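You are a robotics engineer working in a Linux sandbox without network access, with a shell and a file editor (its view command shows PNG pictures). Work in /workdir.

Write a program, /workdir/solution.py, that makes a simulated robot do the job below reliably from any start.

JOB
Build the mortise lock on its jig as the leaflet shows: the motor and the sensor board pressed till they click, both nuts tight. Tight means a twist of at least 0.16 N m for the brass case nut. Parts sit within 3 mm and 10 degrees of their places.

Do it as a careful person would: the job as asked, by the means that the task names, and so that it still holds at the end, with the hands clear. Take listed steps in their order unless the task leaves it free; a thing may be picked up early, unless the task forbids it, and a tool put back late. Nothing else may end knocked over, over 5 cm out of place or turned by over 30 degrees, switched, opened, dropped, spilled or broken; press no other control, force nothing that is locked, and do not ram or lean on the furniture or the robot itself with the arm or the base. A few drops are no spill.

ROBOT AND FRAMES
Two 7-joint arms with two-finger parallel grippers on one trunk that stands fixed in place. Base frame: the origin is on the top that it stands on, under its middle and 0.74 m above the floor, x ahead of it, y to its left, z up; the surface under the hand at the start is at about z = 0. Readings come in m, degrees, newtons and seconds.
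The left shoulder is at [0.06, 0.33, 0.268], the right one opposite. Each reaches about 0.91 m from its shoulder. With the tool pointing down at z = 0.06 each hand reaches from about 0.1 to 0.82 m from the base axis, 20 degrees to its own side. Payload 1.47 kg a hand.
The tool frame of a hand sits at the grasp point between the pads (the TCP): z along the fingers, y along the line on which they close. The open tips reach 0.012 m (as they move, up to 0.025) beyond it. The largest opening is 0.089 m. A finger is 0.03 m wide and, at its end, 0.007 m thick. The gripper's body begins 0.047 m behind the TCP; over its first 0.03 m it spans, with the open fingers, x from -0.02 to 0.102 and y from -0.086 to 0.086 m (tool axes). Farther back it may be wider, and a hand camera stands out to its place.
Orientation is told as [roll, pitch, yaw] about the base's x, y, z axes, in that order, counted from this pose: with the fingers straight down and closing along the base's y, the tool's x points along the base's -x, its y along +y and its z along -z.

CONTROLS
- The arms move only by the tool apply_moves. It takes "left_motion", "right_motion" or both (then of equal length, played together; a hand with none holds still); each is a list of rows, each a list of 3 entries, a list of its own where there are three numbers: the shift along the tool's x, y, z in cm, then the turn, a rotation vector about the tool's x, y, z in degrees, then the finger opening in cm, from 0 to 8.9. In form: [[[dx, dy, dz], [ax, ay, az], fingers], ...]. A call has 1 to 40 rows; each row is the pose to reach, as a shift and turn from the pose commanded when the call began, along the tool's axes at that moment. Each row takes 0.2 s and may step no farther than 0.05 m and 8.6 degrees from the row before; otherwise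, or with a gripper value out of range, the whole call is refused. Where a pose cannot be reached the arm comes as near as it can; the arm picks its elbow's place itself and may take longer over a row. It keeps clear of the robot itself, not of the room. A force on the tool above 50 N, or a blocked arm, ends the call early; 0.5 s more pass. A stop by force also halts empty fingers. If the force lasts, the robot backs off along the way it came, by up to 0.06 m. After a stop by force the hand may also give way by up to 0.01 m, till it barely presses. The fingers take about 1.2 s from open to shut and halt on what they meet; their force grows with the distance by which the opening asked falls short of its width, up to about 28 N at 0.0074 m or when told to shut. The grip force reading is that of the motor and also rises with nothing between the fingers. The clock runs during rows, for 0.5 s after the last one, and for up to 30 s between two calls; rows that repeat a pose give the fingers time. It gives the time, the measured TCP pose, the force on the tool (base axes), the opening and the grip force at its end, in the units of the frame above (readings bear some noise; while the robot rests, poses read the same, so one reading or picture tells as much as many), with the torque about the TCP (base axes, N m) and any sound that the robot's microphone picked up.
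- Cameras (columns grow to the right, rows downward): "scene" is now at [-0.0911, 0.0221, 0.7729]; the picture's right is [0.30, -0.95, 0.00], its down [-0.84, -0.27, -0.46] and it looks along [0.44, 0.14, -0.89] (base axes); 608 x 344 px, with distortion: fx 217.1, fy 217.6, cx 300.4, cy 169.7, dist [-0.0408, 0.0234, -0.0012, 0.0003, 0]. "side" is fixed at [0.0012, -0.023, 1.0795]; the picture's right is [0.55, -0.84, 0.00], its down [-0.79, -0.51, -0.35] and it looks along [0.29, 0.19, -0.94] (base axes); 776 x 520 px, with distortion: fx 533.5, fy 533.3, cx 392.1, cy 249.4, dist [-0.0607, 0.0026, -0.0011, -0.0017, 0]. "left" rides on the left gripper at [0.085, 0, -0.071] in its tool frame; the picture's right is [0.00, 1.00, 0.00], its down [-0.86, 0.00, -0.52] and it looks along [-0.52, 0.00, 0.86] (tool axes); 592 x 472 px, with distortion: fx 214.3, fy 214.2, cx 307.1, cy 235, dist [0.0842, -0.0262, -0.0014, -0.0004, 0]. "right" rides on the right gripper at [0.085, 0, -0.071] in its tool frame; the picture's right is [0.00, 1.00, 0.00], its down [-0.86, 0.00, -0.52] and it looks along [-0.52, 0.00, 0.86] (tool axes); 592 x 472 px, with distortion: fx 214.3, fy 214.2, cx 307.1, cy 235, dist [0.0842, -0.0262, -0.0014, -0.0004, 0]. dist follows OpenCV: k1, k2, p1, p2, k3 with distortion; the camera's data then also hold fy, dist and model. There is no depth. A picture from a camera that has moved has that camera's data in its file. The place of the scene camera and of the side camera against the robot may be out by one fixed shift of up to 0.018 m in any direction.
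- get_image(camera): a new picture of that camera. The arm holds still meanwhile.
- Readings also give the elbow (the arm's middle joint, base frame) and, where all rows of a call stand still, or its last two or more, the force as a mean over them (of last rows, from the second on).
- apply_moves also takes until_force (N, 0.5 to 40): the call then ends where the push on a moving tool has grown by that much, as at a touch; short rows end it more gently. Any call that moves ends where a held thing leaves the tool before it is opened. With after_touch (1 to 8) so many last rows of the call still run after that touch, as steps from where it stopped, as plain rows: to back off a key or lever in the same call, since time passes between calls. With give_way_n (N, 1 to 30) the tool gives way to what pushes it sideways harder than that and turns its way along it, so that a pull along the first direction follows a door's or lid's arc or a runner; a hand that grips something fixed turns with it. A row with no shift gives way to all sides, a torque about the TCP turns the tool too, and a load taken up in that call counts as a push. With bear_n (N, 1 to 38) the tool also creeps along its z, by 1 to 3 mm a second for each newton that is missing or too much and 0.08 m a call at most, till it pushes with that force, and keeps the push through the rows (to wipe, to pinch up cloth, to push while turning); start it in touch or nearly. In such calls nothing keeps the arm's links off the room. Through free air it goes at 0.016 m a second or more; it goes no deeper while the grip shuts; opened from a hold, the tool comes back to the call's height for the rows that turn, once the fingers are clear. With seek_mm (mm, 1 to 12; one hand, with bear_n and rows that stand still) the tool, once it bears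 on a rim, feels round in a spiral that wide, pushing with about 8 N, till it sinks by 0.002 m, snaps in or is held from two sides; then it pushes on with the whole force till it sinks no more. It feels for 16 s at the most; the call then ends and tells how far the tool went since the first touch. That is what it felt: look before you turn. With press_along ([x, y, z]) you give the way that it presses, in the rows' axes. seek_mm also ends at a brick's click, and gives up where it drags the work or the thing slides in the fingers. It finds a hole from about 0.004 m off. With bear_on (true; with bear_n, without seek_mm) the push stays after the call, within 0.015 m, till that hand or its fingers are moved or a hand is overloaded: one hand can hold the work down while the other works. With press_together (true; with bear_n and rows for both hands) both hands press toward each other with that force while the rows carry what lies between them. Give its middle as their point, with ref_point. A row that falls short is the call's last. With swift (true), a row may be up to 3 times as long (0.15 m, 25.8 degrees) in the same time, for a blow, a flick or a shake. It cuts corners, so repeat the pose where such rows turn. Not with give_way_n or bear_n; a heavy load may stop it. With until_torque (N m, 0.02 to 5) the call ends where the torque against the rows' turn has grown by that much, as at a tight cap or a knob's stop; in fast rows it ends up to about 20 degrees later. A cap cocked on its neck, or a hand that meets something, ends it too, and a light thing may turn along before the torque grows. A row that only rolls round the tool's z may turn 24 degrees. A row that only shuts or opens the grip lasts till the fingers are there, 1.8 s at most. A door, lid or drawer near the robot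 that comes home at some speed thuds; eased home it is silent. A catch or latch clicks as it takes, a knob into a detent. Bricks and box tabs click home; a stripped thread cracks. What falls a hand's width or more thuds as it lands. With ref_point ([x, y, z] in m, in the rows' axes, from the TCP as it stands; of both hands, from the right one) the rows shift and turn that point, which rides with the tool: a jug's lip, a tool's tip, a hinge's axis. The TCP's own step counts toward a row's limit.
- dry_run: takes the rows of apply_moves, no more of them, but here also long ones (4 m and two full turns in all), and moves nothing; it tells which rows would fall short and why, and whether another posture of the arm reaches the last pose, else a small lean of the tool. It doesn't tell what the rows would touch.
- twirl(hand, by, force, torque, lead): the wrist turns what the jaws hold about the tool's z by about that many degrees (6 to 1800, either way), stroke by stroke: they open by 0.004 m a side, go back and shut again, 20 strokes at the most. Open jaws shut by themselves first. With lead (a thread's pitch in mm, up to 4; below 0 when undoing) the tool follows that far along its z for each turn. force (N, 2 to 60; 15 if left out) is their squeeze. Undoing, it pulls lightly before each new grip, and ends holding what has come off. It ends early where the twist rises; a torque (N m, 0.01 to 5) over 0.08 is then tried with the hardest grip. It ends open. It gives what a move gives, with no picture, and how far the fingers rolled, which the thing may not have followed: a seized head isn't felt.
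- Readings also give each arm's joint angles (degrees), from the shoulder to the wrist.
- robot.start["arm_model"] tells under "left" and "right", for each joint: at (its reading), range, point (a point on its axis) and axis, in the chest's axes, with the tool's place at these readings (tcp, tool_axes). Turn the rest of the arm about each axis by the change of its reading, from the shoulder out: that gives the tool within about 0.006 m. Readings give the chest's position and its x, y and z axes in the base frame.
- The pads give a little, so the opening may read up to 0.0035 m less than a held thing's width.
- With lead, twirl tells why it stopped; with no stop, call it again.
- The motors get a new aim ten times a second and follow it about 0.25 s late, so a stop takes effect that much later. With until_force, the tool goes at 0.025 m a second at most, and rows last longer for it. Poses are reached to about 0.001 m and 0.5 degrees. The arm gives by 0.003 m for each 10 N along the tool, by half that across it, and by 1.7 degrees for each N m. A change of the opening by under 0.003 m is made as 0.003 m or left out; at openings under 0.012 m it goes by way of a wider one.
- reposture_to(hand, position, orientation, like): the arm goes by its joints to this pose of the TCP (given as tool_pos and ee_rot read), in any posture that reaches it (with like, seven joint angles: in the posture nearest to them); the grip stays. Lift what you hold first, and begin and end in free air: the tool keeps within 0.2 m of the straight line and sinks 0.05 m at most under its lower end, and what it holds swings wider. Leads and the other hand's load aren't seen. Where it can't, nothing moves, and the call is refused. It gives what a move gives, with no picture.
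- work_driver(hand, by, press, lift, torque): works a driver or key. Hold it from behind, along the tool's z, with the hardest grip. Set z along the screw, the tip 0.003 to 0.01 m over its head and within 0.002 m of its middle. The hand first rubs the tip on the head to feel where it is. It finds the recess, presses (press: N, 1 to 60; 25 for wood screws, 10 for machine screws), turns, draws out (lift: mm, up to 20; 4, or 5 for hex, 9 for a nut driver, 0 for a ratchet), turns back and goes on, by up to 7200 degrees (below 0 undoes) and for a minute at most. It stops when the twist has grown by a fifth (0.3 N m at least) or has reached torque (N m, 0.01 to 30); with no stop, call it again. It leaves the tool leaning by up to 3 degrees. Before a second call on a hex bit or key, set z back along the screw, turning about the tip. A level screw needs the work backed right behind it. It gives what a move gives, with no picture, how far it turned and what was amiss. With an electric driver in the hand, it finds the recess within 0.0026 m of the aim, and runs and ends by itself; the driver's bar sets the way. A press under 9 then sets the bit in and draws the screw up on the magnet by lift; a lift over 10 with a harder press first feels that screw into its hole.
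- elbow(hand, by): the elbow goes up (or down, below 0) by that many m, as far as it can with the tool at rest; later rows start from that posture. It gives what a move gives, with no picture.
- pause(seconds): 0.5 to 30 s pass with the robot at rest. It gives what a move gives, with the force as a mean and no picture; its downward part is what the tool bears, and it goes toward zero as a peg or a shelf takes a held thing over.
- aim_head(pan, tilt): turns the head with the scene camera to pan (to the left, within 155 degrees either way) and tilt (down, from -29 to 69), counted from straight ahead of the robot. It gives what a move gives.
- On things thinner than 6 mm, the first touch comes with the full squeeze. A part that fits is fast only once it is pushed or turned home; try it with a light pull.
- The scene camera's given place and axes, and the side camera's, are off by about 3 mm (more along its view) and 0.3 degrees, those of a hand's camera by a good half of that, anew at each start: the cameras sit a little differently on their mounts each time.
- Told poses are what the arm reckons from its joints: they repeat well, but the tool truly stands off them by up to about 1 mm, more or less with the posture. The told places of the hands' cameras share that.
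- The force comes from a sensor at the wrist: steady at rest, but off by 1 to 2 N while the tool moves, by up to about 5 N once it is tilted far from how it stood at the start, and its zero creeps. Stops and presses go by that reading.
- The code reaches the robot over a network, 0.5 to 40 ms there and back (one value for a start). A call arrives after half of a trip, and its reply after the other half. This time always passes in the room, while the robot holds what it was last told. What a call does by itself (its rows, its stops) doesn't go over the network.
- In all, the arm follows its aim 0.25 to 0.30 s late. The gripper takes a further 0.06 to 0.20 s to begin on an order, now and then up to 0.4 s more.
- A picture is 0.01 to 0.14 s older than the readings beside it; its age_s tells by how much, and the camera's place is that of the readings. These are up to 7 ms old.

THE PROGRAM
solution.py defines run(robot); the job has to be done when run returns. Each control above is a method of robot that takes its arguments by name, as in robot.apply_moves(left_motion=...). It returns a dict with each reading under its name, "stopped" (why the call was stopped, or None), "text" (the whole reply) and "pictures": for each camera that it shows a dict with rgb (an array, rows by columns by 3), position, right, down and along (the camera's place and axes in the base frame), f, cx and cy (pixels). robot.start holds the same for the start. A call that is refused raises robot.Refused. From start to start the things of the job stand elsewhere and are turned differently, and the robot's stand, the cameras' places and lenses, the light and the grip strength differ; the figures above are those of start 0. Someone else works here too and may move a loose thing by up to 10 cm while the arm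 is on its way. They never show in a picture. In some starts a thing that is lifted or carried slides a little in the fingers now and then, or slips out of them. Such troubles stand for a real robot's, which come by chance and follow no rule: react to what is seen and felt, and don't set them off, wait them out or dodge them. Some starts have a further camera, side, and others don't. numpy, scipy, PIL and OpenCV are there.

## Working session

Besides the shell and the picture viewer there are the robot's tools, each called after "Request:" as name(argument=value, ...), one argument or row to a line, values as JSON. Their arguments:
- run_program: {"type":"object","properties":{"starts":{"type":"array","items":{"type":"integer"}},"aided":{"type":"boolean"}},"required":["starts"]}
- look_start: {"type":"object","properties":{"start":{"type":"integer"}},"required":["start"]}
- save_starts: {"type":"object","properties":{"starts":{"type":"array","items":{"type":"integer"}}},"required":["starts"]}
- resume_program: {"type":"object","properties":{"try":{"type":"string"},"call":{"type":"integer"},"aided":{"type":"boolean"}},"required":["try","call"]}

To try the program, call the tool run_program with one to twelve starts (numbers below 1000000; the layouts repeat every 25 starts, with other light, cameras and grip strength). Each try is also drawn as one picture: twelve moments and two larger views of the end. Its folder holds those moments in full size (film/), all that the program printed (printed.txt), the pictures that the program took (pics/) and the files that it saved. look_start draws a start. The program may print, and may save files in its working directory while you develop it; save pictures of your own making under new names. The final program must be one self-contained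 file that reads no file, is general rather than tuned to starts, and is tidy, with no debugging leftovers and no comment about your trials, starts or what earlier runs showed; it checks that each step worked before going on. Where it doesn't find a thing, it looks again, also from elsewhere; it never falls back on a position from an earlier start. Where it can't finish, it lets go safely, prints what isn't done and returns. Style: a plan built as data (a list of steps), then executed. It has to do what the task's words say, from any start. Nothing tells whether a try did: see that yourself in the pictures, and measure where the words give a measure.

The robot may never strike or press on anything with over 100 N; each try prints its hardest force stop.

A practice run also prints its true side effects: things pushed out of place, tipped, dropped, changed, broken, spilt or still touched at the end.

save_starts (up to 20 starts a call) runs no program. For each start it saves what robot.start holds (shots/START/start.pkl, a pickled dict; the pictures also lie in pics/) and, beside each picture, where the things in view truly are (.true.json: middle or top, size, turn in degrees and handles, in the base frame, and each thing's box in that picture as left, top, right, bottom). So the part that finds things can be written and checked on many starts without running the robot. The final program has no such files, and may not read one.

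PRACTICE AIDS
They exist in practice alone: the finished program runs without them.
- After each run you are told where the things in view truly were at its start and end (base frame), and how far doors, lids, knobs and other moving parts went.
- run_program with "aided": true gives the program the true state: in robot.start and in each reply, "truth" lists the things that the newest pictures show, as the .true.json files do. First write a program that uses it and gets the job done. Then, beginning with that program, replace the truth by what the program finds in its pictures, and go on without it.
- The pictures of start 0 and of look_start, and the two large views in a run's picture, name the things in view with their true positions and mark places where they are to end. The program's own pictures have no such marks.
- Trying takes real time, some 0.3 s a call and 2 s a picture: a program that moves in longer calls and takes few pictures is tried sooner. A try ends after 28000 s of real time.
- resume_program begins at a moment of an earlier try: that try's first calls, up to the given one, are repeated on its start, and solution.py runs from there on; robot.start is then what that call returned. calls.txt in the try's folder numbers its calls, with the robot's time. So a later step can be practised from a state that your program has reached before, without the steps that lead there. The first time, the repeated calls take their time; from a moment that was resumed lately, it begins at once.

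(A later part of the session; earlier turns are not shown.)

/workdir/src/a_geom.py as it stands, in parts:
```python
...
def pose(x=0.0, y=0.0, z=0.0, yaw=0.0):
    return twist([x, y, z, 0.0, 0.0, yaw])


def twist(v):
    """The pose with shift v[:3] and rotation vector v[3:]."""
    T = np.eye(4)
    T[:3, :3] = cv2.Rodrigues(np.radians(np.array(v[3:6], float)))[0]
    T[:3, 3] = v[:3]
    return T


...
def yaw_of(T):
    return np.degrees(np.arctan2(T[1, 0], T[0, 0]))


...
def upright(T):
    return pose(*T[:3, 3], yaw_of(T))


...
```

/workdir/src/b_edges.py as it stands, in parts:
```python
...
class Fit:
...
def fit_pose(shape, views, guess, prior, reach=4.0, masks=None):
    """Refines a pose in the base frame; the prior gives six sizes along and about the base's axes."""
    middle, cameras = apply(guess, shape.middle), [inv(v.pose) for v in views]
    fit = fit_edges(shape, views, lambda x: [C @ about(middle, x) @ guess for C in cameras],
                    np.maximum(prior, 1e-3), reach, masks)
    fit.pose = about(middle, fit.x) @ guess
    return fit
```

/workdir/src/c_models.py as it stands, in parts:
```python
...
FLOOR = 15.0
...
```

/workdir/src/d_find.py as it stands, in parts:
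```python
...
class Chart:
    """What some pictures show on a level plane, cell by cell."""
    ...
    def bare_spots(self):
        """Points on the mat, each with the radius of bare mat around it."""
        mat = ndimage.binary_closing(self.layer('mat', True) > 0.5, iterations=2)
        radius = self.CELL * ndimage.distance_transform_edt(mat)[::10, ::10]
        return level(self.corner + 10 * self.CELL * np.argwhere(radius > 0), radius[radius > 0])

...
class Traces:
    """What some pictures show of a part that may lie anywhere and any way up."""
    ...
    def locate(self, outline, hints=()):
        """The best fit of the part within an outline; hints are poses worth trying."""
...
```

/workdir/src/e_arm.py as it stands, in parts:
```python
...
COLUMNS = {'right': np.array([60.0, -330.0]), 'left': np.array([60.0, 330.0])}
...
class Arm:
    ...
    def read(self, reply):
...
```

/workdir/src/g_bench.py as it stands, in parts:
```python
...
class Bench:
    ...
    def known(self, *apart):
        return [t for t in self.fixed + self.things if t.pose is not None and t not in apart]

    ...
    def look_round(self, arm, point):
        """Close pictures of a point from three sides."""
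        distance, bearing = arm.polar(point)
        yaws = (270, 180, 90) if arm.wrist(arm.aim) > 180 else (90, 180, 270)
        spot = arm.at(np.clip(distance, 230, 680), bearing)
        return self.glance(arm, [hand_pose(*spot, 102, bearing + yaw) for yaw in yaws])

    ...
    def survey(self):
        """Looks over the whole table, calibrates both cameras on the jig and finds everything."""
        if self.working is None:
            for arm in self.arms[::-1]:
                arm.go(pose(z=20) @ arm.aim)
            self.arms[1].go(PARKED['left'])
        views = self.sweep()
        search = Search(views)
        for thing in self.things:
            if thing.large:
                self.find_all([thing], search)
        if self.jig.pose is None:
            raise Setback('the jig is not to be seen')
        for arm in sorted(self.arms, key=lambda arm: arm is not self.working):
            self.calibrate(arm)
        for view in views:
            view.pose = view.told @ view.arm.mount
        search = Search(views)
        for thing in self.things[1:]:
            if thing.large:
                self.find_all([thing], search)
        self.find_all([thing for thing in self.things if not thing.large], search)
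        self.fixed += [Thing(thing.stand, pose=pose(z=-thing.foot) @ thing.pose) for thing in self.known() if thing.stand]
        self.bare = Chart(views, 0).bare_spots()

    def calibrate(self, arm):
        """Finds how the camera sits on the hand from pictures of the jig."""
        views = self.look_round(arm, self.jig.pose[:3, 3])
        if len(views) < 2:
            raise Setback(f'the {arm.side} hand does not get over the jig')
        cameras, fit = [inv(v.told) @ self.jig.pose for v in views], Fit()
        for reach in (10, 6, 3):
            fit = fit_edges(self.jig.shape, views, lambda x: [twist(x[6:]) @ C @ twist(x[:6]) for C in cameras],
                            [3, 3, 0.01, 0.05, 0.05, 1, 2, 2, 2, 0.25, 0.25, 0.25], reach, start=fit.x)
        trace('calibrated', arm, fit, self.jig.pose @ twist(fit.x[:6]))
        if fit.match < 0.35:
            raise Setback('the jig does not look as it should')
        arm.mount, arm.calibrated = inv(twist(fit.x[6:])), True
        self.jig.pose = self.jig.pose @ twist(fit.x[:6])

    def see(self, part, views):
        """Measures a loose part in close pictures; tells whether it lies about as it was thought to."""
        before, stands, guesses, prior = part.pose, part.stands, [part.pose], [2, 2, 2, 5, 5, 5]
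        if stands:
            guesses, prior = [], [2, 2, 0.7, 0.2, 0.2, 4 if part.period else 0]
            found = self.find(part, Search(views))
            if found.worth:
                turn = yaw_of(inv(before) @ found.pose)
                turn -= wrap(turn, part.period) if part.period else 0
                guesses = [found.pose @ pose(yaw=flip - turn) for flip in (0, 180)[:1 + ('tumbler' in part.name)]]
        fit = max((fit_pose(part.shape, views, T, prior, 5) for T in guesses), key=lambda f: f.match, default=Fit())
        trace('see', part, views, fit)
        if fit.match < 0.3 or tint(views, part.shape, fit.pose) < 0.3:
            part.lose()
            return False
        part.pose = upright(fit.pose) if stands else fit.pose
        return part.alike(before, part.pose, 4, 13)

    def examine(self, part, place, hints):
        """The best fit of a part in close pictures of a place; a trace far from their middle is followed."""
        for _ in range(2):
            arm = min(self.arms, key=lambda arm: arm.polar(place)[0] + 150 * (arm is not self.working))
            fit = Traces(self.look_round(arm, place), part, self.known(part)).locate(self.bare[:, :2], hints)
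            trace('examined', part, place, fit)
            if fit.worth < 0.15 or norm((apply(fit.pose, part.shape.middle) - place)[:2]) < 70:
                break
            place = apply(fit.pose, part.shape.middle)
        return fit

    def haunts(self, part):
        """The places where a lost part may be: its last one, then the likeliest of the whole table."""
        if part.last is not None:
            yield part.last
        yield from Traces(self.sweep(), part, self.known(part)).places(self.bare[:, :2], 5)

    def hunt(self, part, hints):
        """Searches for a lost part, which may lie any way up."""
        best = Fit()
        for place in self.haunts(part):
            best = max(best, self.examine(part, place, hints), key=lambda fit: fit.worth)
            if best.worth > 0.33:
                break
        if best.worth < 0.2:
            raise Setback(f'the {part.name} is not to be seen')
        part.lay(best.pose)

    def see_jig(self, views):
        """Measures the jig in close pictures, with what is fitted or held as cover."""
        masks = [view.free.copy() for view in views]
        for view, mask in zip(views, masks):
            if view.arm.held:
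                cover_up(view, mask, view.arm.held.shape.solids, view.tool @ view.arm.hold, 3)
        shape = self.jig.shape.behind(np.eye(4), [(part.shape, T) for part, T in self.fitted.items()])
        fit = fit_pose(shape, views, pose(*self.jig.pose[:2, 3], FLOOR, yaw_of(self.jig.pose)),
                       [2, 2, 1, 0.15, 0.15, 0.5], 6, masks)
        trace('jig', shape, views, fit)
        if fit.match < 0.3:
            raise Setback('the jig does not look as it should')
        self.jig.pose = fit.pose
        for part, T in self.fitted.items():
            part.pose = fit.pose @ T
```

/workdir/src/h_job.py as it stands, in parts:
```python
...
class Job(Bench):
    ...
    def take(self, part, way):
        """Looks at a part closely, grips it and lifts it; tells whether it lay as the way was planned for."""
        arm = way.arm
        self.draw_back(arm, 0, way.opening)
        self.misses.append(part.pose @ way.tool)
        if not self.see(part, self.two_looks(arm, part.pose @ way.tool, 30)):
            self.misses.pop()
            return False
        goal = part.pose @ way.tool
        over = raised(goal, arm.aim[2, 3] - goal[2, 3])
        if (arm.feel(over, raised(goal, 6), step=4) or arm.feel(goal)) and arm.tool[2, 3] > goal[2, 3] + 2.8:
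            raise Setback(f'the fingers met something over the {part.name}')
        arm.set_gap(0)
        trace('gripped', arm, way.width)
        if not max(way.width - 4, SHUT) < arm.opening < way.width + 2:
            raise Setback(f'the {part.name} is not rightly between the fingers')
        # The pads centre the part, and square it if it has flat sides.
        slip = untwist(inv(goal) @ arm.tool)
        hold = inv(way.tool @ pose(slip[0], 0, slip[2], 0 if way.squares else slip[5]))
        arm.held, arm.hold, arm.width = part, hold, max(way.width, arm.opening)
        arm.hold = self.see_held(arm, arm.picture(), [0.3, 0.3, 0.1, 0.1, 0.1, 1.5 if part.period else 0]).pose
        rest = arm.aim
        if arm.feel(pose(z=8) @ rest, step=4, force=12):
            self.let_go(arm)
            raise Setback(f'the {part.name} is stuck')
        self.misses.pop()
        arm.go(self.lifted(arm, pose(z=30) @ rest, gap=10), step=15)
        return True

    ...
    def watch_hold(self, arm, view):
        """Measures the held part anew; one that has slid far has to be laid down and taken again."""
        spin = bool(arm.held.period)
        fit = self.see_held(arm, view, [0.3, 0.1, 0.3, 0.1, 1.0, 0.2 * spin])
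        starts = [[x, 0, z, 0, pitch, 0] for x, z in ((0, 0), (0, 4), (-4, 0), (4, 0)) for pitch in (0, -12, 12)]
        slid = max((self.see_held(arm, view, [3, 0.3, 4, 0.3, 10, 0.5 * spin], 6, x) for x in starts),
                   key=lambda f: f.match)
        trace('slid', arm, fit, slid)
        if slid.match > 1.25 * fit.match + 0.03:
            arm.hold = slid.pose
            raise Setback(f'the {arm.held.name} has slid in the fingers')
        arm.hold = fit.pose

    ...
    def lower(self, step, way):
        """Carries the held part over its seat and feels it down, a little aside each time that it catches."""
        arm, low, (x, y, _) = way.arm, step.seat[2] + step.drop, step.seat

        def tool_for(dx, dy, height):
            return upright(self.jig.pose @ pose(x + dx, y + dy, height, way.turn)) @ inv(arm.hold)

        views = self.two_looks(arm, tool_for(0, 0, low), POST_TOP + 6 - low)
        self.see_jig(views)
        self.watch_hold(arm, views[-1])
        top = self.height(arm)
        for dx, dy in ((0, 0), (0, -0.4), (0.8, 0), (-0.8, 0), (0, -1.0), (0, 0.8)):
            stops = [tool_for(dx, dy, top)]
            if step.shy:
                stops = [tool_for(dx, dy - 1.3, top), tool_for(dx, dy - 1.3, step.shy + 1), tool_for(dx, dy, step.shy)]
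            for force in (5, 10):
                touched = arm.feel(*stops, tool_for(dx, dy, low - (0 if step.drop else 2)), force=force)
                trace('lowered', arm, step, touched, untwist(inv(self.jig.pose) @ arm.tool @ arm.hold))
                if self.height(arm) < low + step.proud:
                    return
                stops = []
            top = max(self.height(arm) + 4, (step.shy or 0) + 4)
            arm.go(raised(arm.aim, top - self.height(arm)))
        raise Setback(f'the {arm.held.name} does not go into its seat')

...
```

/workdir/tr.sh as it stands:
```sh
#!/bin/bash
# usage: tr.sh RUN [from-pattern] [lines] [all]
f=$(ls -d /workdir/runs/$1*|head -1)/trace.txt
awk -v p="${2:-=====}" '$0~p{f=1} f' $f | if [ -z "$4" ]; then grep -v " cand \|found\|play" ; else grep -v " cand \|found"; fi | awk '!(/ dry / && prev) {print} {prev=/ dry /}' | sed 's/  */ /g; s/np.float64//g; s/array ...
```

```bash
cd /workdir; python - <<'E'
import re
def sub(f,a,b):
    s=open(f).read();assert s.count(a)==1,(f,a,s.count(a));open(f,'w').write(s.replace(a,b))
g='src/g_bench.py';h='src/h_job.py'
sub(g,"guesses, prior = [], [2, 2, 0.7, 0.2, 0.2, 4 if part.period else 0]","guesses, prior = [], [2, 2, 0, 0, 0, 4 if part.period else 0]")
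sub(g,"part.pose = upright(fit.pose) if stands else fit.pose","part.pose = pose(*fit.pose[:2, 3], part.foot, yaw_of(fit.pose)) if stands else fit.pose")
sub(g,"""        fit = fit_pose(shape, views, pose(*self.jig.pose[:2, 3], FLOOR, yaw_of(self.jig.pose)),
                       [2, 2, 1, 0.15, 0.15, 0.5], 6, masks)
""","""        fit = fit_pose(shape, views, self.jig.pose, [2, 2, 0.1, 0.15, 0.15, 0.5], 6, masks)
""")
sub(g,"""        self.jig.pose = fit.pose
        for part, T in self.fitted.items():
            part.pose = fit.pose @ T
""","""        self.jig.pose = pose(*fit.pose[:2, 3], FLOOR, yaw_of(fit.pose))
        for part, T in self.fitted.items():
            part.pose = self.jig.pose @ T
""")
sub(g,"""        self.jig.pose = self.jig.pose @ twist(fit.x[:6])
""","""        self.jig.pose = self.jig.pose @ pose(*fit.x[:2], 0, fit.x[5])
""")
sub(h,"[0.3, 0.3, 0.1, 0.1, 0.1, 1.5 if part.period else 0]","[0.1, 0.1, 0, 0, 0, 1.5 if part.period else 0]")
sub(h,"[0.3, 0.1, 0.3, 0.1, 1.0, 0.2 * spin]","[0.05, 0.05, 0.2, 0, 0.5, 0.2 * spin]")
sub(h,"for dx, dy in ((0, 0), (0, -0.4), (0.8, 0), (-0.8, 0), (0, -1.0), (0, 0.8)):","for dx, dy in ((0, 0), (0, -0.4), (0.8, 0), (-0.8, 0), (0, -1.0), (0, 0.8), (1.6, -0.3), (-1.6, -0.3)):")
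sub(g,"""            fit = Traces(self.look_round(arm, place), part, self.known(part)).locate(self.bare[:, :2], hints)
""","""            views = self.look_round(arm, place)
            fit = Traces(views, part, self.known(part)).locate(self.bare[:, :2], hints) if views else Fit()
""")
sub(g,"""        self.bare = Chart(views, 0).bare_spots()
""","""        bare = Chart(views, 0).bare_spots()
        self.bare = bare[cdist(bare[:, :2], list(COLUMNS.values())).min(1) < 700]
""")
sub(g,"""        for place in self.haunts(part):
            best = max(best, self.examine(part, place, hints), key=lambda fit: fit.worth)
            if best.worth > 0.33:
                break
""","""        for place in self.haunts(part):
            best = max(best, self.examine(part, place, hints), key=lambda fit: fit.worth)
            if best.worth > (0.22 if place is part.last else 0.33):
                break
""")
E
grep -n "def _bare\|def bare_spots" -A6 src/d_find.py | head; python build.py dev
```

```text
86:    def bare_spots(self):
87-        """Points on the mat, each with the radius of bare mat around it."""
88-        mat = ndimage.binary_closing(self.layer('mat', True) > 0.5, iterations=2)
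89-        radius = self.CELL * ndimage.distance_transform_edt(mat)[::10, ::10]
90-        return level(self.corner + 10 * self.CELL * np.argwhere(radius > 0), radius[radius > 0])
91-
92-    def taken(self, things):
1933 lines
```

Request:
run_program(
  starts=[3,1],
  aided=true,
)

```text
start 3: the program ran to its end; ended at 1007 s after 1028 calls; force stops 0; side effects: none; picture: runs/021_start3/film.png
truly, at the start (base frame, m): brass latch bolt middle [0.2, 0.282, 0.009], turned 59.0 degrees; red bolt spring middle [0.397, 0.246, 0.006], turned -178.0 degrees; bronze follower middle [0.322, 0.401, 0.01], turned 125.0 degrees; steel dead bolt middle [0.274, 0.602, 0.009], turned -170.0 degrees; brass tumbler plate middle [0.412, 0.372, 0.018], turned -93.0 degrees; blue tumbler plate middle [0.415, 0.424, 0.018], turned -93.0 degrees; copper tumbler plate middle [0.418, 0.475, 0.018], turned -93.0 degrees; large white gear middle [0.366, -0.022, 0.008], turned 58.0 degrees; small black gear middle [0.151, 0.203, 0.008], turned 59.0 degrees; yellow spacer sleeve middle [0.492, 0.188, 0.01], turned -161.0 degrees; yellow spacer sleeve middle [0.318, 0.496, 0.01], turned -171.0 degrees; mortise case cover middle [0.501, -0.126, 0.014], turned -8.0 degrees; square handle bar middle [0.442, 0.598, 0.04], turned -93.0 degrees; brass case nut middle [0.168, -0.225, 0.009], turned 113.0 degrees; brass case nut middle [0.425, 0.188, 0.009], turned 25.0 degrees; worm drive motor middle [0.169, 0.086, 0.008], turned -144.0 degrees
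truly, at the end (base frame, m): brass latch bolt middle [0.321, 0.24, 0.024], turned -90.0 degrees; red bolt spring middle [0.276, 0.241, 0.021], turned 90.0 degrees; bronze follower middle [0.303, 0.219, 0.025], turned -90.0 degrees; steel dead bolt middle [0.309, 0.166, 0.024], turned -90.0 degrees; brass tumbler plate middle [0.299, 0.168, 0.021], turned -90.0 degrees; blue tumbler plate middle [0.299, 0.168, 0.025], turned -91.0 degrees; copper tumbler plate middle [0.299, 0.168, 0.029], turned -90.0 degrees; large white gear middle [0.366, -0.022, 0.008], turned 58.0 degrees; small black gear middle [0.396, 0.01, 0.008], turned -173.0 degrees; yellow spacer sleeve middle [0.492, 0.188, 0.01], turned -161.0 degrees; yellow spacer sleeve middle [0.318, 0.496, 0.01], turned -171.0 degrees; mortise case cover middle [0.501, -0.126, 0.014], turned -8.0 degrees; square handle bar middle [0.442, 0.598, 0.04], turned -93.0 degrees; brass case nut middle [0.168, -0.225, 0.009], turned 113.0 degrees; brass case nut middle [0.42, 0.097, 0.009], turned 8.0 degrees; worm drive motor middle [0.297, 0.091, 0.023], turned -91.0 degrees
Stopped because the black gear has slid in the fingers. Not fitted: black gear, white gear, sleeve, sleeve, cover, nut, nut, bar.

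start 1: the program ran to its end; ended at 746 s after 736 calls; force stops 0; side effects: none; picture: runs/021_start1/film.png
truly, at the start (base frame, m): brass latch bolt middle [0.419, 0.195, 0.009], turned -1.0 degrees; red bolt spring middle [0.281, 0.47, 0.006], turned -143.0 degrees; bronze follower middle [0.186, 0.162, 0.01], turned -75.0 degrees; steel dead bolt middle [0.516, 0.524, 0.009], turned -18.0 degrees; brass tumbler plate middle [0.373, 0.371, 0.018], turned -101.0 degrees; blue tumbler plate middle [0.382, 0.422, 0.018], turned -101.0 degrees; copper tumbler plate middle [0.392, 0.473, 0.018], turned -101.0 degrees; large white gear middle [0.266, -0.197, 0.008], turned 164.0 degrees; small black gear middle [0.397, -0.172, 0.008], turned 51.0 degrees; yellow spacer sleeve middle [0.187, 0.495, 0.01], turned 151.0 degrees; yellow spacer sleeve middle [0.408, 0.256, 0.01], turned -7.0 degrees; mortise case cover middle [0.505, -0.193, 0.014], turned 89.0 degrees; square handle bar middle [0.433, 0.592, 0.04], turned -101.0 degrees; brass case nut middle [0.199, 0.068, 0.009], turned -56.0 degrees; brass case nut middle [0.389, -0.081, 0.009], turned -87.0 degrees; worm drive motor middle [0.458, 0.065, 0.008], turned -12.0 degrees
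truly, at the end (base frame, m): brass latch bolt middle [0.321, 0.24, 0.024], turned -90.0 degrees; red bolt spring middle [0.276, 0.239, 0.021], turned 90.0 degrees; bronze follower middle [0.303, 0.22, 0.025], turned -90.0 degrees; steel dead bolt middle [0.309, 0.165, 0.024], turned -90.0 degrees; brass tumbler plate middle [0.299, 0.168, 0.021], turned -90.0 degrees; blue tumbler plate middle [0.299, 0.168, 0.025], turned -90.0 degrees; copper tumbler plate middle [0.3, 0.168, 0.029], turned -89.0 degrees; large white gear middle [0.266, -0.197, 0.008], turned 164.0 degrees; small black gear middle [0.397, -0.172, 0.008], turned 51.0 degrees; yellow spacer sleeve middle [0.187, 0.495, 0.01], turned 151.0 degrees; yellow spacer sleeve middle [0.408, 0.256, 0.01], turned -7.0 degrees; mortise case cover middle [0.505, -0.193, 0.014], turned 89.0 degrees; square handle bar middle [0.433, 0.592, 0.04], turned -101.0 degrees; brass case nut middle [0.199, 0.068, 0.009], turned -56.0 degrees; brass case nut middle [0.389, -0.081, 0.009], turned -87.0 degrees; worm drive motor middle [0.458, 0.065, 0.008], turned -12.0 degrees
Stopped because the sensor board does not stay in its seat. Not fitted: sensor board, motor, black gear, white gear, sleeve, sleeve, cover, nut, nut, bar.
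```

```bash
cd /workdir; W=170 ./tr.sh 021_start3 "===== 9" 36; echo; W=190 ./tr.sh 021_start1 "===== 6" 60; ls runs/021_start1 | grep fit
```

```text
[603 606s] ===== 9 black gear 0 cpu 39
[604 606s] way left cost 2.33 open 33.9 [149.32 203.14 28.41 135. 15. ] [149.32 203.14 58.41 135. 15. ]
[612 614s] see black gear m 0.62 c 0.97 [150.88 203.4 -0. 0. 0. ] d [-0. 0. -0. -0. -0. 0.] err [ -0.12 0.4 -0. -59. 0. ]
[615 619s] gripped 22.9 of 23.89062456663737 [ 0. -0.2 0.1] 27.7
[616 619s] held m 0.42 n 235 [-0.04 0.04 0. 0. 0. 0. ] err [ -1.04 0.39 0.02 -59.08 0. ]
[623 627s] laid early 0.1 [200.79 115.9 0.11 0.14 90.27] hand [199. 117.7 28.7 135.29 14.9 ]
[626 630s] ===== 9 black gear 1 cpu 44
[627 630s] way left cost 3.86 open 23.8 [197.36 120.92 35.96 120. 0. ] [319.42 114.43 50.96 75.3 0. ]
[635 637s] see black gear m 0.47 c 0.99 [201.12 116.16 0. 0. 0. ] d [-0. 0.02 0. -0. -0. 0. ] err [ 0.12 1.16 0. -59. 0. ]
[638 642s] gripped 13.7 of 13.8 [0.4 0. 0.1] 27.9
[639 642s] held m 0.39 n 176 [-0.03 0.05 0. 0. -0. 0. ] err [ 0.42 0.37 -0. -59. 0. ]
[649 649s] jig m 0.56 [304.04 170.03 15.06 -0.26 0.18 -89.77]
[649 649s] held m 0.30 n 176 [-0.01 -0.01 0.03 0. -0.43 -0. ] err [ 0.67 0.4 -0.48 -58.6 0. ]
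[649 649s] slid? 0.30 -> 0.44 [-1.7 0.04 1.81 -0. -3.38 0. ]
[649 649s] note SETBACK the black gear has slid in the fingers
[649 649s] ===== 9 black gear 2 cpu 48
[654 654s] laid early 15.1 [420.68 115.68 15.17 0.24 22.51] hand [420.7 122. 52.8 89.9 3.6]
[660 660s] laid early -1.2 [420.36 55.64 -1.18 0.21 30.09] hand [420.5 61.7 36.5 90. 3.2]
[664 664s] way left cost 4.35 open 23.8 [415.16 58.72 35.96 150. 0. ] [319.82 113.89 50.96 75.23 0. ]
[673 672s] see black gear m 0.51 c 0.99 [420.02 53.95 0. 0. -30. ] d [-0. 0. 0. -0. -0. -0.] err [ 0.02 0.95 0. -55. 0. ]
[676 678s] gripped 13.7 of 13.8 [ 0.2 -0.1 0.1] 28.1
[677 678s] held m 0.42 n 176 [-0.19 -0.08 -0. 0. 0. -0. ] err [ -0.37 0.47 0.02 -56. 0. ]
[687 685s] jig m 0.56 [303.98 169.96 14.95 -0.27 0.23 -89.76]
[687 685s] held m 0.32 n 175 [-0.01 -0. -0.01 0. -0.15 -0. ] err [ 0.56 0.28 0.09 -55.7 0. ]
[687 685s] slid? 0.32 -> 0.46 [-2.78 0.13 4. -0. 4.11 0. ]
[687 685s] note SETBACK the black gear has slid in the fingers
[687 685s] ===== 9 black gear 3 cpu 51
[692 690s] laid early 14.9 [420.62 116.38 14.88 0.28 45.11] hand [420.8 117. 54.5 90.01 4.3 ]
[698 696s] laid early -1.6 [420.4 56.31 -1.62 0.22 -67.51] hand [420.3 57. 38. 89.89 4.2 ]
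[702 699s] way left cost 4.35 open 23.8 [415.16 58.72 35.96 150. 0. ] [319.76 113.82 50.96 75.24 0. ]
[711 708s] see black gear m 0.49 c 0.99 [420.46 51.55 0. 0. -90. ] d [ 0.01 0.01 0. -0. 0. -0. ] err [ 0.46 0.55 0. -59. 0. ]
[711 708s] ===== 9 black gear 4 cpu 55
[712 708s] way left cost 4.36 open 23.8 [416.21 55.79 35.96 135. 0. ] [319.76 113.82 50.96 75.24 0. ]
[719 714s] see black gear m 0.50 c 0.99 [420.7 51.62 0. 0. -90. ] d [-0.01 0.01 0. -0. 0. -0. ] err [ 0.7 0.62 0. -59. 0. ]
[722 718s] gripped 13.7 of 13.8 [0.2 0.1 0. ] 27.7
[723 718s] held m 0.31 n 175 [-0.01 0.02 0. 0. -0. 0. ] err [ -0.05 0.96 -0.01 -60. 0. ]

[389 402s] ===== 6 copper tumbler 0 cpu 38
[390 402s] way left cost 2.94 open 35.9 [378.45 475.16 39.66 169.09 0. ] [284.67 167.82 50.66 179.91 0. ]
[399 408s] see copper tumbler m 0.74 c 0.88 [ 391.05 471.11 16. 0. -100.44] d [-0.02 -0. 0. -0. 0. -0.01] err [-0.56 0.22 -0.1 0.56 0. ]
[402 413s] gripped 26.4 of 25.9 [ 0.5 -0.1 0.5] 28.3
[403 413s] held m 0.73 n 363 [ 0. 0.06 -0. -0. -0. 0.61] err [-0.54 -0.72 -0.1 -0.21 0. ]
[413 421s] jig m 0.72 [303.8 169.57 14.82 -0.22 -0.05 -90.12]
[413 421s] held m 0.72 n 359 [ 0. -0.03 -0.02 -0. -0.13 -0.23] err [-0.28 -0.36 -0.67 0.12 0. ]
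[413 421s] slid? 0.72 -> 0.76 [-0.53 -0.11 0.57 -0.02 -0.97 -0.43]
[414 425s] lowered False [ 0.18 0.2 1.5 -0.03 0.1 0.24] [ 0. -0.3 0.1]
[424 432s] check copper tumbler m 0.70 [ 0.48 0.39 1.05 2.31 -1.73 0.76] err [-0.93 -0.7 0.89 -0.39 0. ]
[424 432s] ===== 7 sensor board 0 cpu 39
[425 432s] way left cost 3.57 open 35.2 [299.82 3.71 32.68 125.73 0. ] [336.3 123.2 47.68 179.88 0. ]
[434 438s] see sensor board m 0.48 c 0.93 [ 304.74 -2.33 -0. 0. -144.85] d [ 0. -0. -0. 0. 0. -0.] 
[437 443s] gripped 25.6 of 25.2 [-0.1 -0.4 0.8] 27.6
[438 443s] held m 0.51 n 226 [ 0.27 0.11 0. 0. -0. 0.73] 
[443 447s] note SETBACK the sensor board slipped in the fingers
[443 447s] ===== 7 sensor board 1 cpu 40
[457 460s] examined sensor board [280.26 121.71 58.28] worth 0.66 m 0.65 s 1.26 c 0.87 sh 2.03 su 0.95 [ 314.52 1.9 9.2 107.15 -169.99] next [0.38, 0.35]
[468 478s] examined sensor board [313.08 8.58 7.09] worth 0.49 m 0.70 s 0.83 c 0.77 sh 1.16 su 0.97 [ 315.37 0.8 7.91 98.66 -166.02] next [0.29, 0.28]
[469 478s] way left cost 12.88 open 40.4 [316.22 0.74 28.59 103.86 6.72] [316.22 0.74 58.59 103.86 6.72]
[478 495s] see sensor board m 0.72 c 0.68 [ 315.38 1.3 7.29 97.8 -166.85] d [ 0.18 0.56 -0.51 1.65 -3.14 -0.84] 
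[481 500s] gripped 30.0 of 30.4 [-0.1 -0.4 0.6] 28.2
[482 500s] held m 0.74 n 93 [-0.06 0.01 -0. -0. -0. 0.01] 
[489 507s] laid early 0.6 [ 318.26 -13.05 8.22 101.9 -179.8 ] hand [318.3 -11.8 29. 90.1 3.1]
[492 511s] ===== 7 sensor board 2 cpu 58
[493 511s] way left cost 12.53 open 35.2 [318.06 7.81 26.07 90. 3.11] [318.06 7.81 56.07 90. 3.11]
[501 515s] see sensor board m 0.79 c 0.76 [ 317.98 -13.42 7.91 106.03 -179.19] d [-0.5 -0.3 -0.23 -4.15 0.67 0.83] 
[504 520s] gripped 25.6 of 25.200000000000003 [1.8 0.3 2.9] 28.5
[505 520s] held m 0.71 n 92 [-0.08 0.02 -0. 0. 0. 0.39] 
[512 527s] laid early -0.2 [318.97 -13.62 7.5 102. 179.82] hand [318.7 7.1 26.8 90.29 3.01]
[515 531s] ===== 7 sensor board 3 cpu 59
[516 531s] way left cost 12.53 open 35.2 [318.06 7.81 26.07 90. 3.11] [318.06 7.81 56.07 90. 3.11]
[524 536s] see sensor board m 0.78 c 0.77 [318.53 -13.3 7.91 106.39 179.93] d [ 0.14 -0.19 -0.28 -4.51 1.15 -0.03] 
[527 541s] gripped 25.6 of 25.200000000000003 [0.8 0.1 1.9] 28.1
[528 541s] held m 0.68 n 92 [-0.11 0.04 -0. 0. 0. 0.07] 
[535 548s] laid early 0.4 [318.35 -13.77 7.97 101.8 179.9 ] hand [318.2 7.1 27.8 89.91 3.21]
[538 552s] ===== 7 sensor board 4 cpu 61
[539 552s] way left cost 12.53 open 35.2 [318.06 7.81 26.07 90. 3.11] [318.06 7.81 56.07 90. 3.11]
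[547 557s] see sensor board m 0.77 c 0.79 [318.17 -12.7 7.26 106.12 179.99] d [-0.25 0.41 -0.9 -4.24 1.73 0.06] 
[550 562s] gripped 25.6 of 25.200000000000003 [0.7 0. 1.4] 27.8
[551 562s] held m 0.51 n 86 [-0.28 0.01 -0. 0. 0. -0.39] 
[558 569s] laid early -0.4 [318.9 -13.62 7.28 102. 179.81] hand [318.6 7.1 27.6 89.49 3.01]
[561 573s] ===== 7 sensor board 5 cpu 62
[562 573s] way left cost 12.53 open 35.2 [318.06 7.81 26.07 90. 3.11] [318.06 7.81 56.07 90. 3.11]
[570 578s] see sensor board m 0.83 c 0.77 [318.31 -13.52 7.81 106.3 179.8 ] d [-0.07 -0.41 -0.37 -4.41 1.13 -0.15] 
[573 584s] gripped 25.6 of 25.200000000000003 [1.9 0.2 2.9] 27.5
[574 584s] held m 0.70 n 87 [ 0.06 0.01 0. 0. -0. 0.54] 
[581 591s] laid early 0.2 [318.5 -13.49 7.9 102.1 179.69] hand [318.3 7.5 27.7 90. 2.9]
[584 595s] ===== 7 sensor board 6 cpu 64
[585 595s] way left cost 12.53 open 35.2 [318.06 7.81 26.07 90. 3.11] [318.06 7.81 56.07 90. 3.11]
[593 600s] see sensor board m 0.80 c 0.80 [ 318.21 -12.85 7.45 105.57 -179.9 ] d [-0.2 0.28 -0.64 -3.69 1.05 0.14] 
[596 605s] gripped 25.6 of 25.200000000000003 [2.2 0.3 3.2] 27.7
[597 605s] held m 0.69 n 91 [-0.1 0.03 -0. 0. 0. 0.07] 
[604 612s] laid early 2.2 [ 318.12 -13.07 9.78 101.7 -179.86] hand [317.8 7.5 29.4 90.1 3.3]
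[607 615s] ===== 7 sensor board 7 cpu 65
[608 615s] way left cost 12.53 open 35.2 [318.06 7.81 26.07 90. 3.11] [318.06 7.81 56.07 90. 3.11]
[616 620s] see sensor board m 0.81 c 0.77 [317.62 -12.98 8.07 106.04 179.55] d [-0.73 0.13 -0.07 -4.15 1.15 -0.41] 
[619 625s] gripped 25.6 of 25.200000000000003 [1.1 0.9 2.5] 27.9
[620 625s] held m 0.71 n 92 [-0.13 0.04 -0. 0. 0. 0.33] 
[627 632s] laid early 0.6 [317.86 -13.48 8.23 101.8 179.93] hand [317.6 7.9 27.6 90.4 3.2]
fit_01_spring.jpg
fit_02_spring.jpg
fit_03_latch_bolt.jpg
fit_04_dead_bolt.jpg
fit_05_dead_bolt.jpg
fit_06_follower.jpg
fit_07_follower.jpg
fit_08_follower.jpg
fit_09_brass_tumbler.jpg
fit_10_blue_tumbler.jpg
fit_11_copper_tumbler.jpg
fit_12_sensor_board.jpg
fit_13_sensor_board.jpg
fit_14_sensor_board.jpg
fit_15_sensor_board.jpg
fit_16_sensor_board.jpg
fit_17_sensor_board.jpg
fit_18_sensor_board.jpg
fit_19_sensor_board.jpg
fit_20_sensor_board.jpg
fit_21_sensor_board.jpg
fit_22_sensor_board.jpg
fit_23_sensor_board.jpg
```

```bash
cd /workdir; W=150 ./tr.sh 021_start1 "===== 0" 200 | awk '/===== 6/{exit} {print}' | grep -v "^.*\] \(see\|jig\|gripped\|held\) " | cut -d' ' -f3-; W=150 ./tr.sh 021_start3 "===== 0" 200 | awk '/===== 9/{exit} {print}' | grep  "=====\|lowered\|SETB\|check" | cut -d' ' -f3-
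```

```text
===== 0 spring 0 cpu 15
way left cost 3.63 open 20.8 [278.89 472.49 27.08 -53.21 0. ] [ 278.66 239.13 42.08 -179.94 0. ]
slid? 0.62 -> 0.93 [-0.55 0.1 -0.19 -0. 3.38 -0.03]
note SETBACK the spring has slid in the fingers
===== 0 spring 1 cpu 16
laid early 0.8 [297.21 372.29 0.78 0.37 -60.38] hand [ 302.6 375.3 27.4 -150.01 3.61]
way left cost 3.59 open 20.8 [ 300.7 374.86 27.08 -150. 0. ] [279.46 239.41 42.08 179.93 0. ]
slid? 0.84 -> 0.96 [-0.13 0.08 0.25 -0. 1.89 -0.02]
lowered False [ 0.04 -0.27 3.39 -0.07 -0.1 -0.3 ] [ 0.3 -0.4 0.4]
check spring m 0.79 [ 0.77 0.03 -0.47 -1.02 -0.71 -0.09] err [ -0.38 -0.18 -0.97 179.81 30. ]
===== 1 latch bolt 0 cpu 18
way left cost 3.18 open 34.0 [419.34 208.08 30.92 -90.91 0. ] [334.99 239.41 45.92 179.9 0. ]
slid? 0.69 -> 0.75 [-0.87 0.13 0.44 0.04 -0.63 -0.67]
lowered True [-0.04 0.09 0.48 0.13 -0. -0.05] [0.3 0.4 0.5]
check latch bolt m 0.71 [0.12 0.21 0.92 0.19 0.43 0.18] err [-0. -0.73 0.22 0.07 0. ]
===== 2 dead bolt 0 cpu 19
way left cost 3.02 open 32.0 [503.09 561.71 32.56 -17.76 0. ] [503.09 561.71 62.56 -17.76 0. ]
laid early -0.2 [297.1 597.81 -0.14 0.1 0.03] hand [272.6 631.1 32.1 -0.1 0.1]
===== 2 dead bolt 1 cpu 26
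way left cost 3.05 open 43.8 [297.24 625.06 30.43 -90. 0. ] [335.03 165.43 45.43 179.89 0. ]
slid? 0.70 -> 0.74 [-1.58 0.3 1.38 -0.05 -0.64 -0.4 ]
lowered True [ 0.29 0.65 0.01 0.02 -0. 0.04] [ 0.9 -0.2 0.2]
check dead bolt m 0.79 [ 0.46 0.73 0.36 -0.18 0.27 -0.23] err [-0.29 -0.02 0.11 -0.33 0. ]
===== 3 follower 0 cpu 27
way left cost 1.80 open 34.4 [189.31 148.96 31.91 104.88 0. ] [302.97 205.49 46.91 89.9 0. ]
===== 3 follower 1 cpu 28
way left cost 2.43 open 34.4 [187.5 233.53 29.73 94.65 15. ] [187.5 233.53 59.73 94.65 15. ]
laid early -0.2 [ 195.56 -9.49 -0.16 0.08 -120.29] hand [198.6 -4.6 29.3 60.39 15. ]
===== 3 follower 2 cpu 35
way left cost 2.02 open 34.4 [ 194.4 -12.06 31.91 -120. 0. ] [302.96 202.49 46.91 -90.1 0. ]
slid? 0.64 -> 0.67 [ 0.25 -0.11 -0. 0.07 0.2 0.5 ]
lowered True [-0.4 0.15 0.05 0.2 -0.14 -0.02] [ 0.6 -0.3 0.6]
check follower m 0.68 [ 0.17 -0.17 -0.46 0.14 -1.49 -0.85] err [-0.21 -1.16 -1.41 -1. 0. ]
===== 4 brass tumbler 0 cpu 36
way left cost 4.37 open 31.6 [358.03 371.1 39.77 169.78 0. ] [284.15 165.45 42.77 179.86 0. ]
slid? 0.70 -> 0.74 [-1.17 -0.24 1.1 -0.06 -0.94 0.09]
lowered False [ 0.02 -0.09 1.96 -0.02 -0. -0.19] [-0.2 -0.5 0.1]
check brass tumbler m 0.71 [ 0.26 0.24 0.71 0.76 -0.61 -0.26] err [-0.17 -0.55 0.58 -0.37 0. ]
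===== 5 blue tumbler 0 cpu 37
way left cost 2.10 open 31.6 [367.62 422.17 39.77 169.37 0. ] [284.09 165.57 46.77 179.89 0. ]
slid? 0.71 -> 0.73 [ 0.45 -0.05 -0.55 0.03 1.21 -0.11]
lowered False [-0.2 -0.13 1.07 -0.31 0.1 0.18] [ 0.3 -0.1 0.1]
check blue tumbler m 0.72 [ 0.16 0. 0.65 1.17 -1.04 0.16] err [-0.37 -0.33 0.51 0.06 0. ]
===== 0 spring 0 cpu 15
===== 0 spring 1 cpu 19
note SETBACK the spring has slid in the fingers
===== 0 spring 2 cpu 20
note SETBACK the spring has slid in the fingers
===== 0 spring 3 cpu 22
lowered False [ 0.42 -0.13 4.02 -0.08 -0.3 -0.27] [-0.2 0.2 0. ]
check spring m 0.75 [-1.15 0.68 1.39 -0.91 0.66 -0.36] err [ -0.83 0.37 0.88 179.8 9. ]
===== 1 latch bolt 0 cpu 24
===== 1 latch bolt 1 cpu 27
lowered True [-0.04 0.07 0.47 -0.07 -0.1 -0.18] [-0.3 0.1 0.4]
check latch bolt m 0.63 [ 0.06 0.17 0.95 1.42 -0.09 0.03] err [-0.13 0.19 0.25 0.26 0. ]
===== 2 dead bolt 0 cpu 28
lowered True [ 0.34 0.58 0.11 -0.17 0.1 0.06] [-0.1 -0.1 0. ]
check dead bolt m 0.71 [ 0.32 0.99 0.62 -0.36 0.34 0.26] err [-0.06 -0.13 0.37 0.49 0. ]
===== 3 follower 0 cpu 29
lowered False [ 0.36 0.38 0.02 -0.01 0.23 0.21] [-1.1 0.6 3.4]
check follower m 0.57 [ 0.62 0.08 -0.49 1.25 -1.7 -0.34] err [-0.52 -0.28 -1.49 -0.2 0. ]
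===== 4 brass tumbler 0 cpu 30
lowered False [ 0.11 -0.22 1.68 -0.08 0.2 0.3 ] [-4. -1.1 1. ]
check brass tumbler m 0.58 [ 0.07 0.13 0.83 1.17 -1.6 0.22] err [0.07 0.49 0.67 0.46 0. ]
===== 5 blue tumbler 0 cpu 31
lowered False [ 0.04 -0.04 2.08 0.05 -0.2 -0.02] [ 0.2 -0.1 -0.1]
check blue tumbler m 0.65 [ 0.17 -0.28 0.36 1.16 -1.4 -0.31] err [-0.47 0.17 0.21 0.92 0. ]
===== 6 copper tumbler 0 cpu 32
lowered False [ 0.18 -0.67 1.49 0.16 -0.2 0.1 ] [ 0.2 -0.1 -0.3]
check copper tumbler m 0.62 [ 0.52 -0.75 0.5 2.61 -0.67 -0.25] err [-0.99 -0.17 0.37 -0.01 0. ]
===== 7 sensor board 0 cpu 33
lowered True [ 0.18 0.46 1.9 0.16 0.1 -0.04] [0.1 0.1 0. ]
===== 8 motor 0 cpu 34
note SETBACK the motor has slid in the fingers
===== 8 motor 1 cpu 35
===== 8 motor 2 cpu 37
note SETBACK the motor has slid in the fingers
===== 8 motor 3 cpu 37
===== 8 motor 4 cpu 39
lowered True [ 0.22 0.01 1.14 -0.16 0.21 0.28] [ 0.4 -0.5 0.8]
```

```bash
cd /workdir; ls runs/021_start3 | grep black | head -3; python - <<'E'
import cv2,numpy as np
a=cv2.imread('/workdir/runs/021_start3/'+sorted(f for f in __import__('os').listdir('/workdir/runs/021_start3') if 'black' in f)[1])
b=cv2.imread('/workdir/runs/021_start1/fit_13_sensor_board.jpg')
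cv2.imwrite('/workdir/tmp/v.jpg',np.vstack([a,b]))
E
```

```text
fit_18_black_gear.jpg
fit_19_black_gear.jpg
fit_20_black_gear.jpg
```

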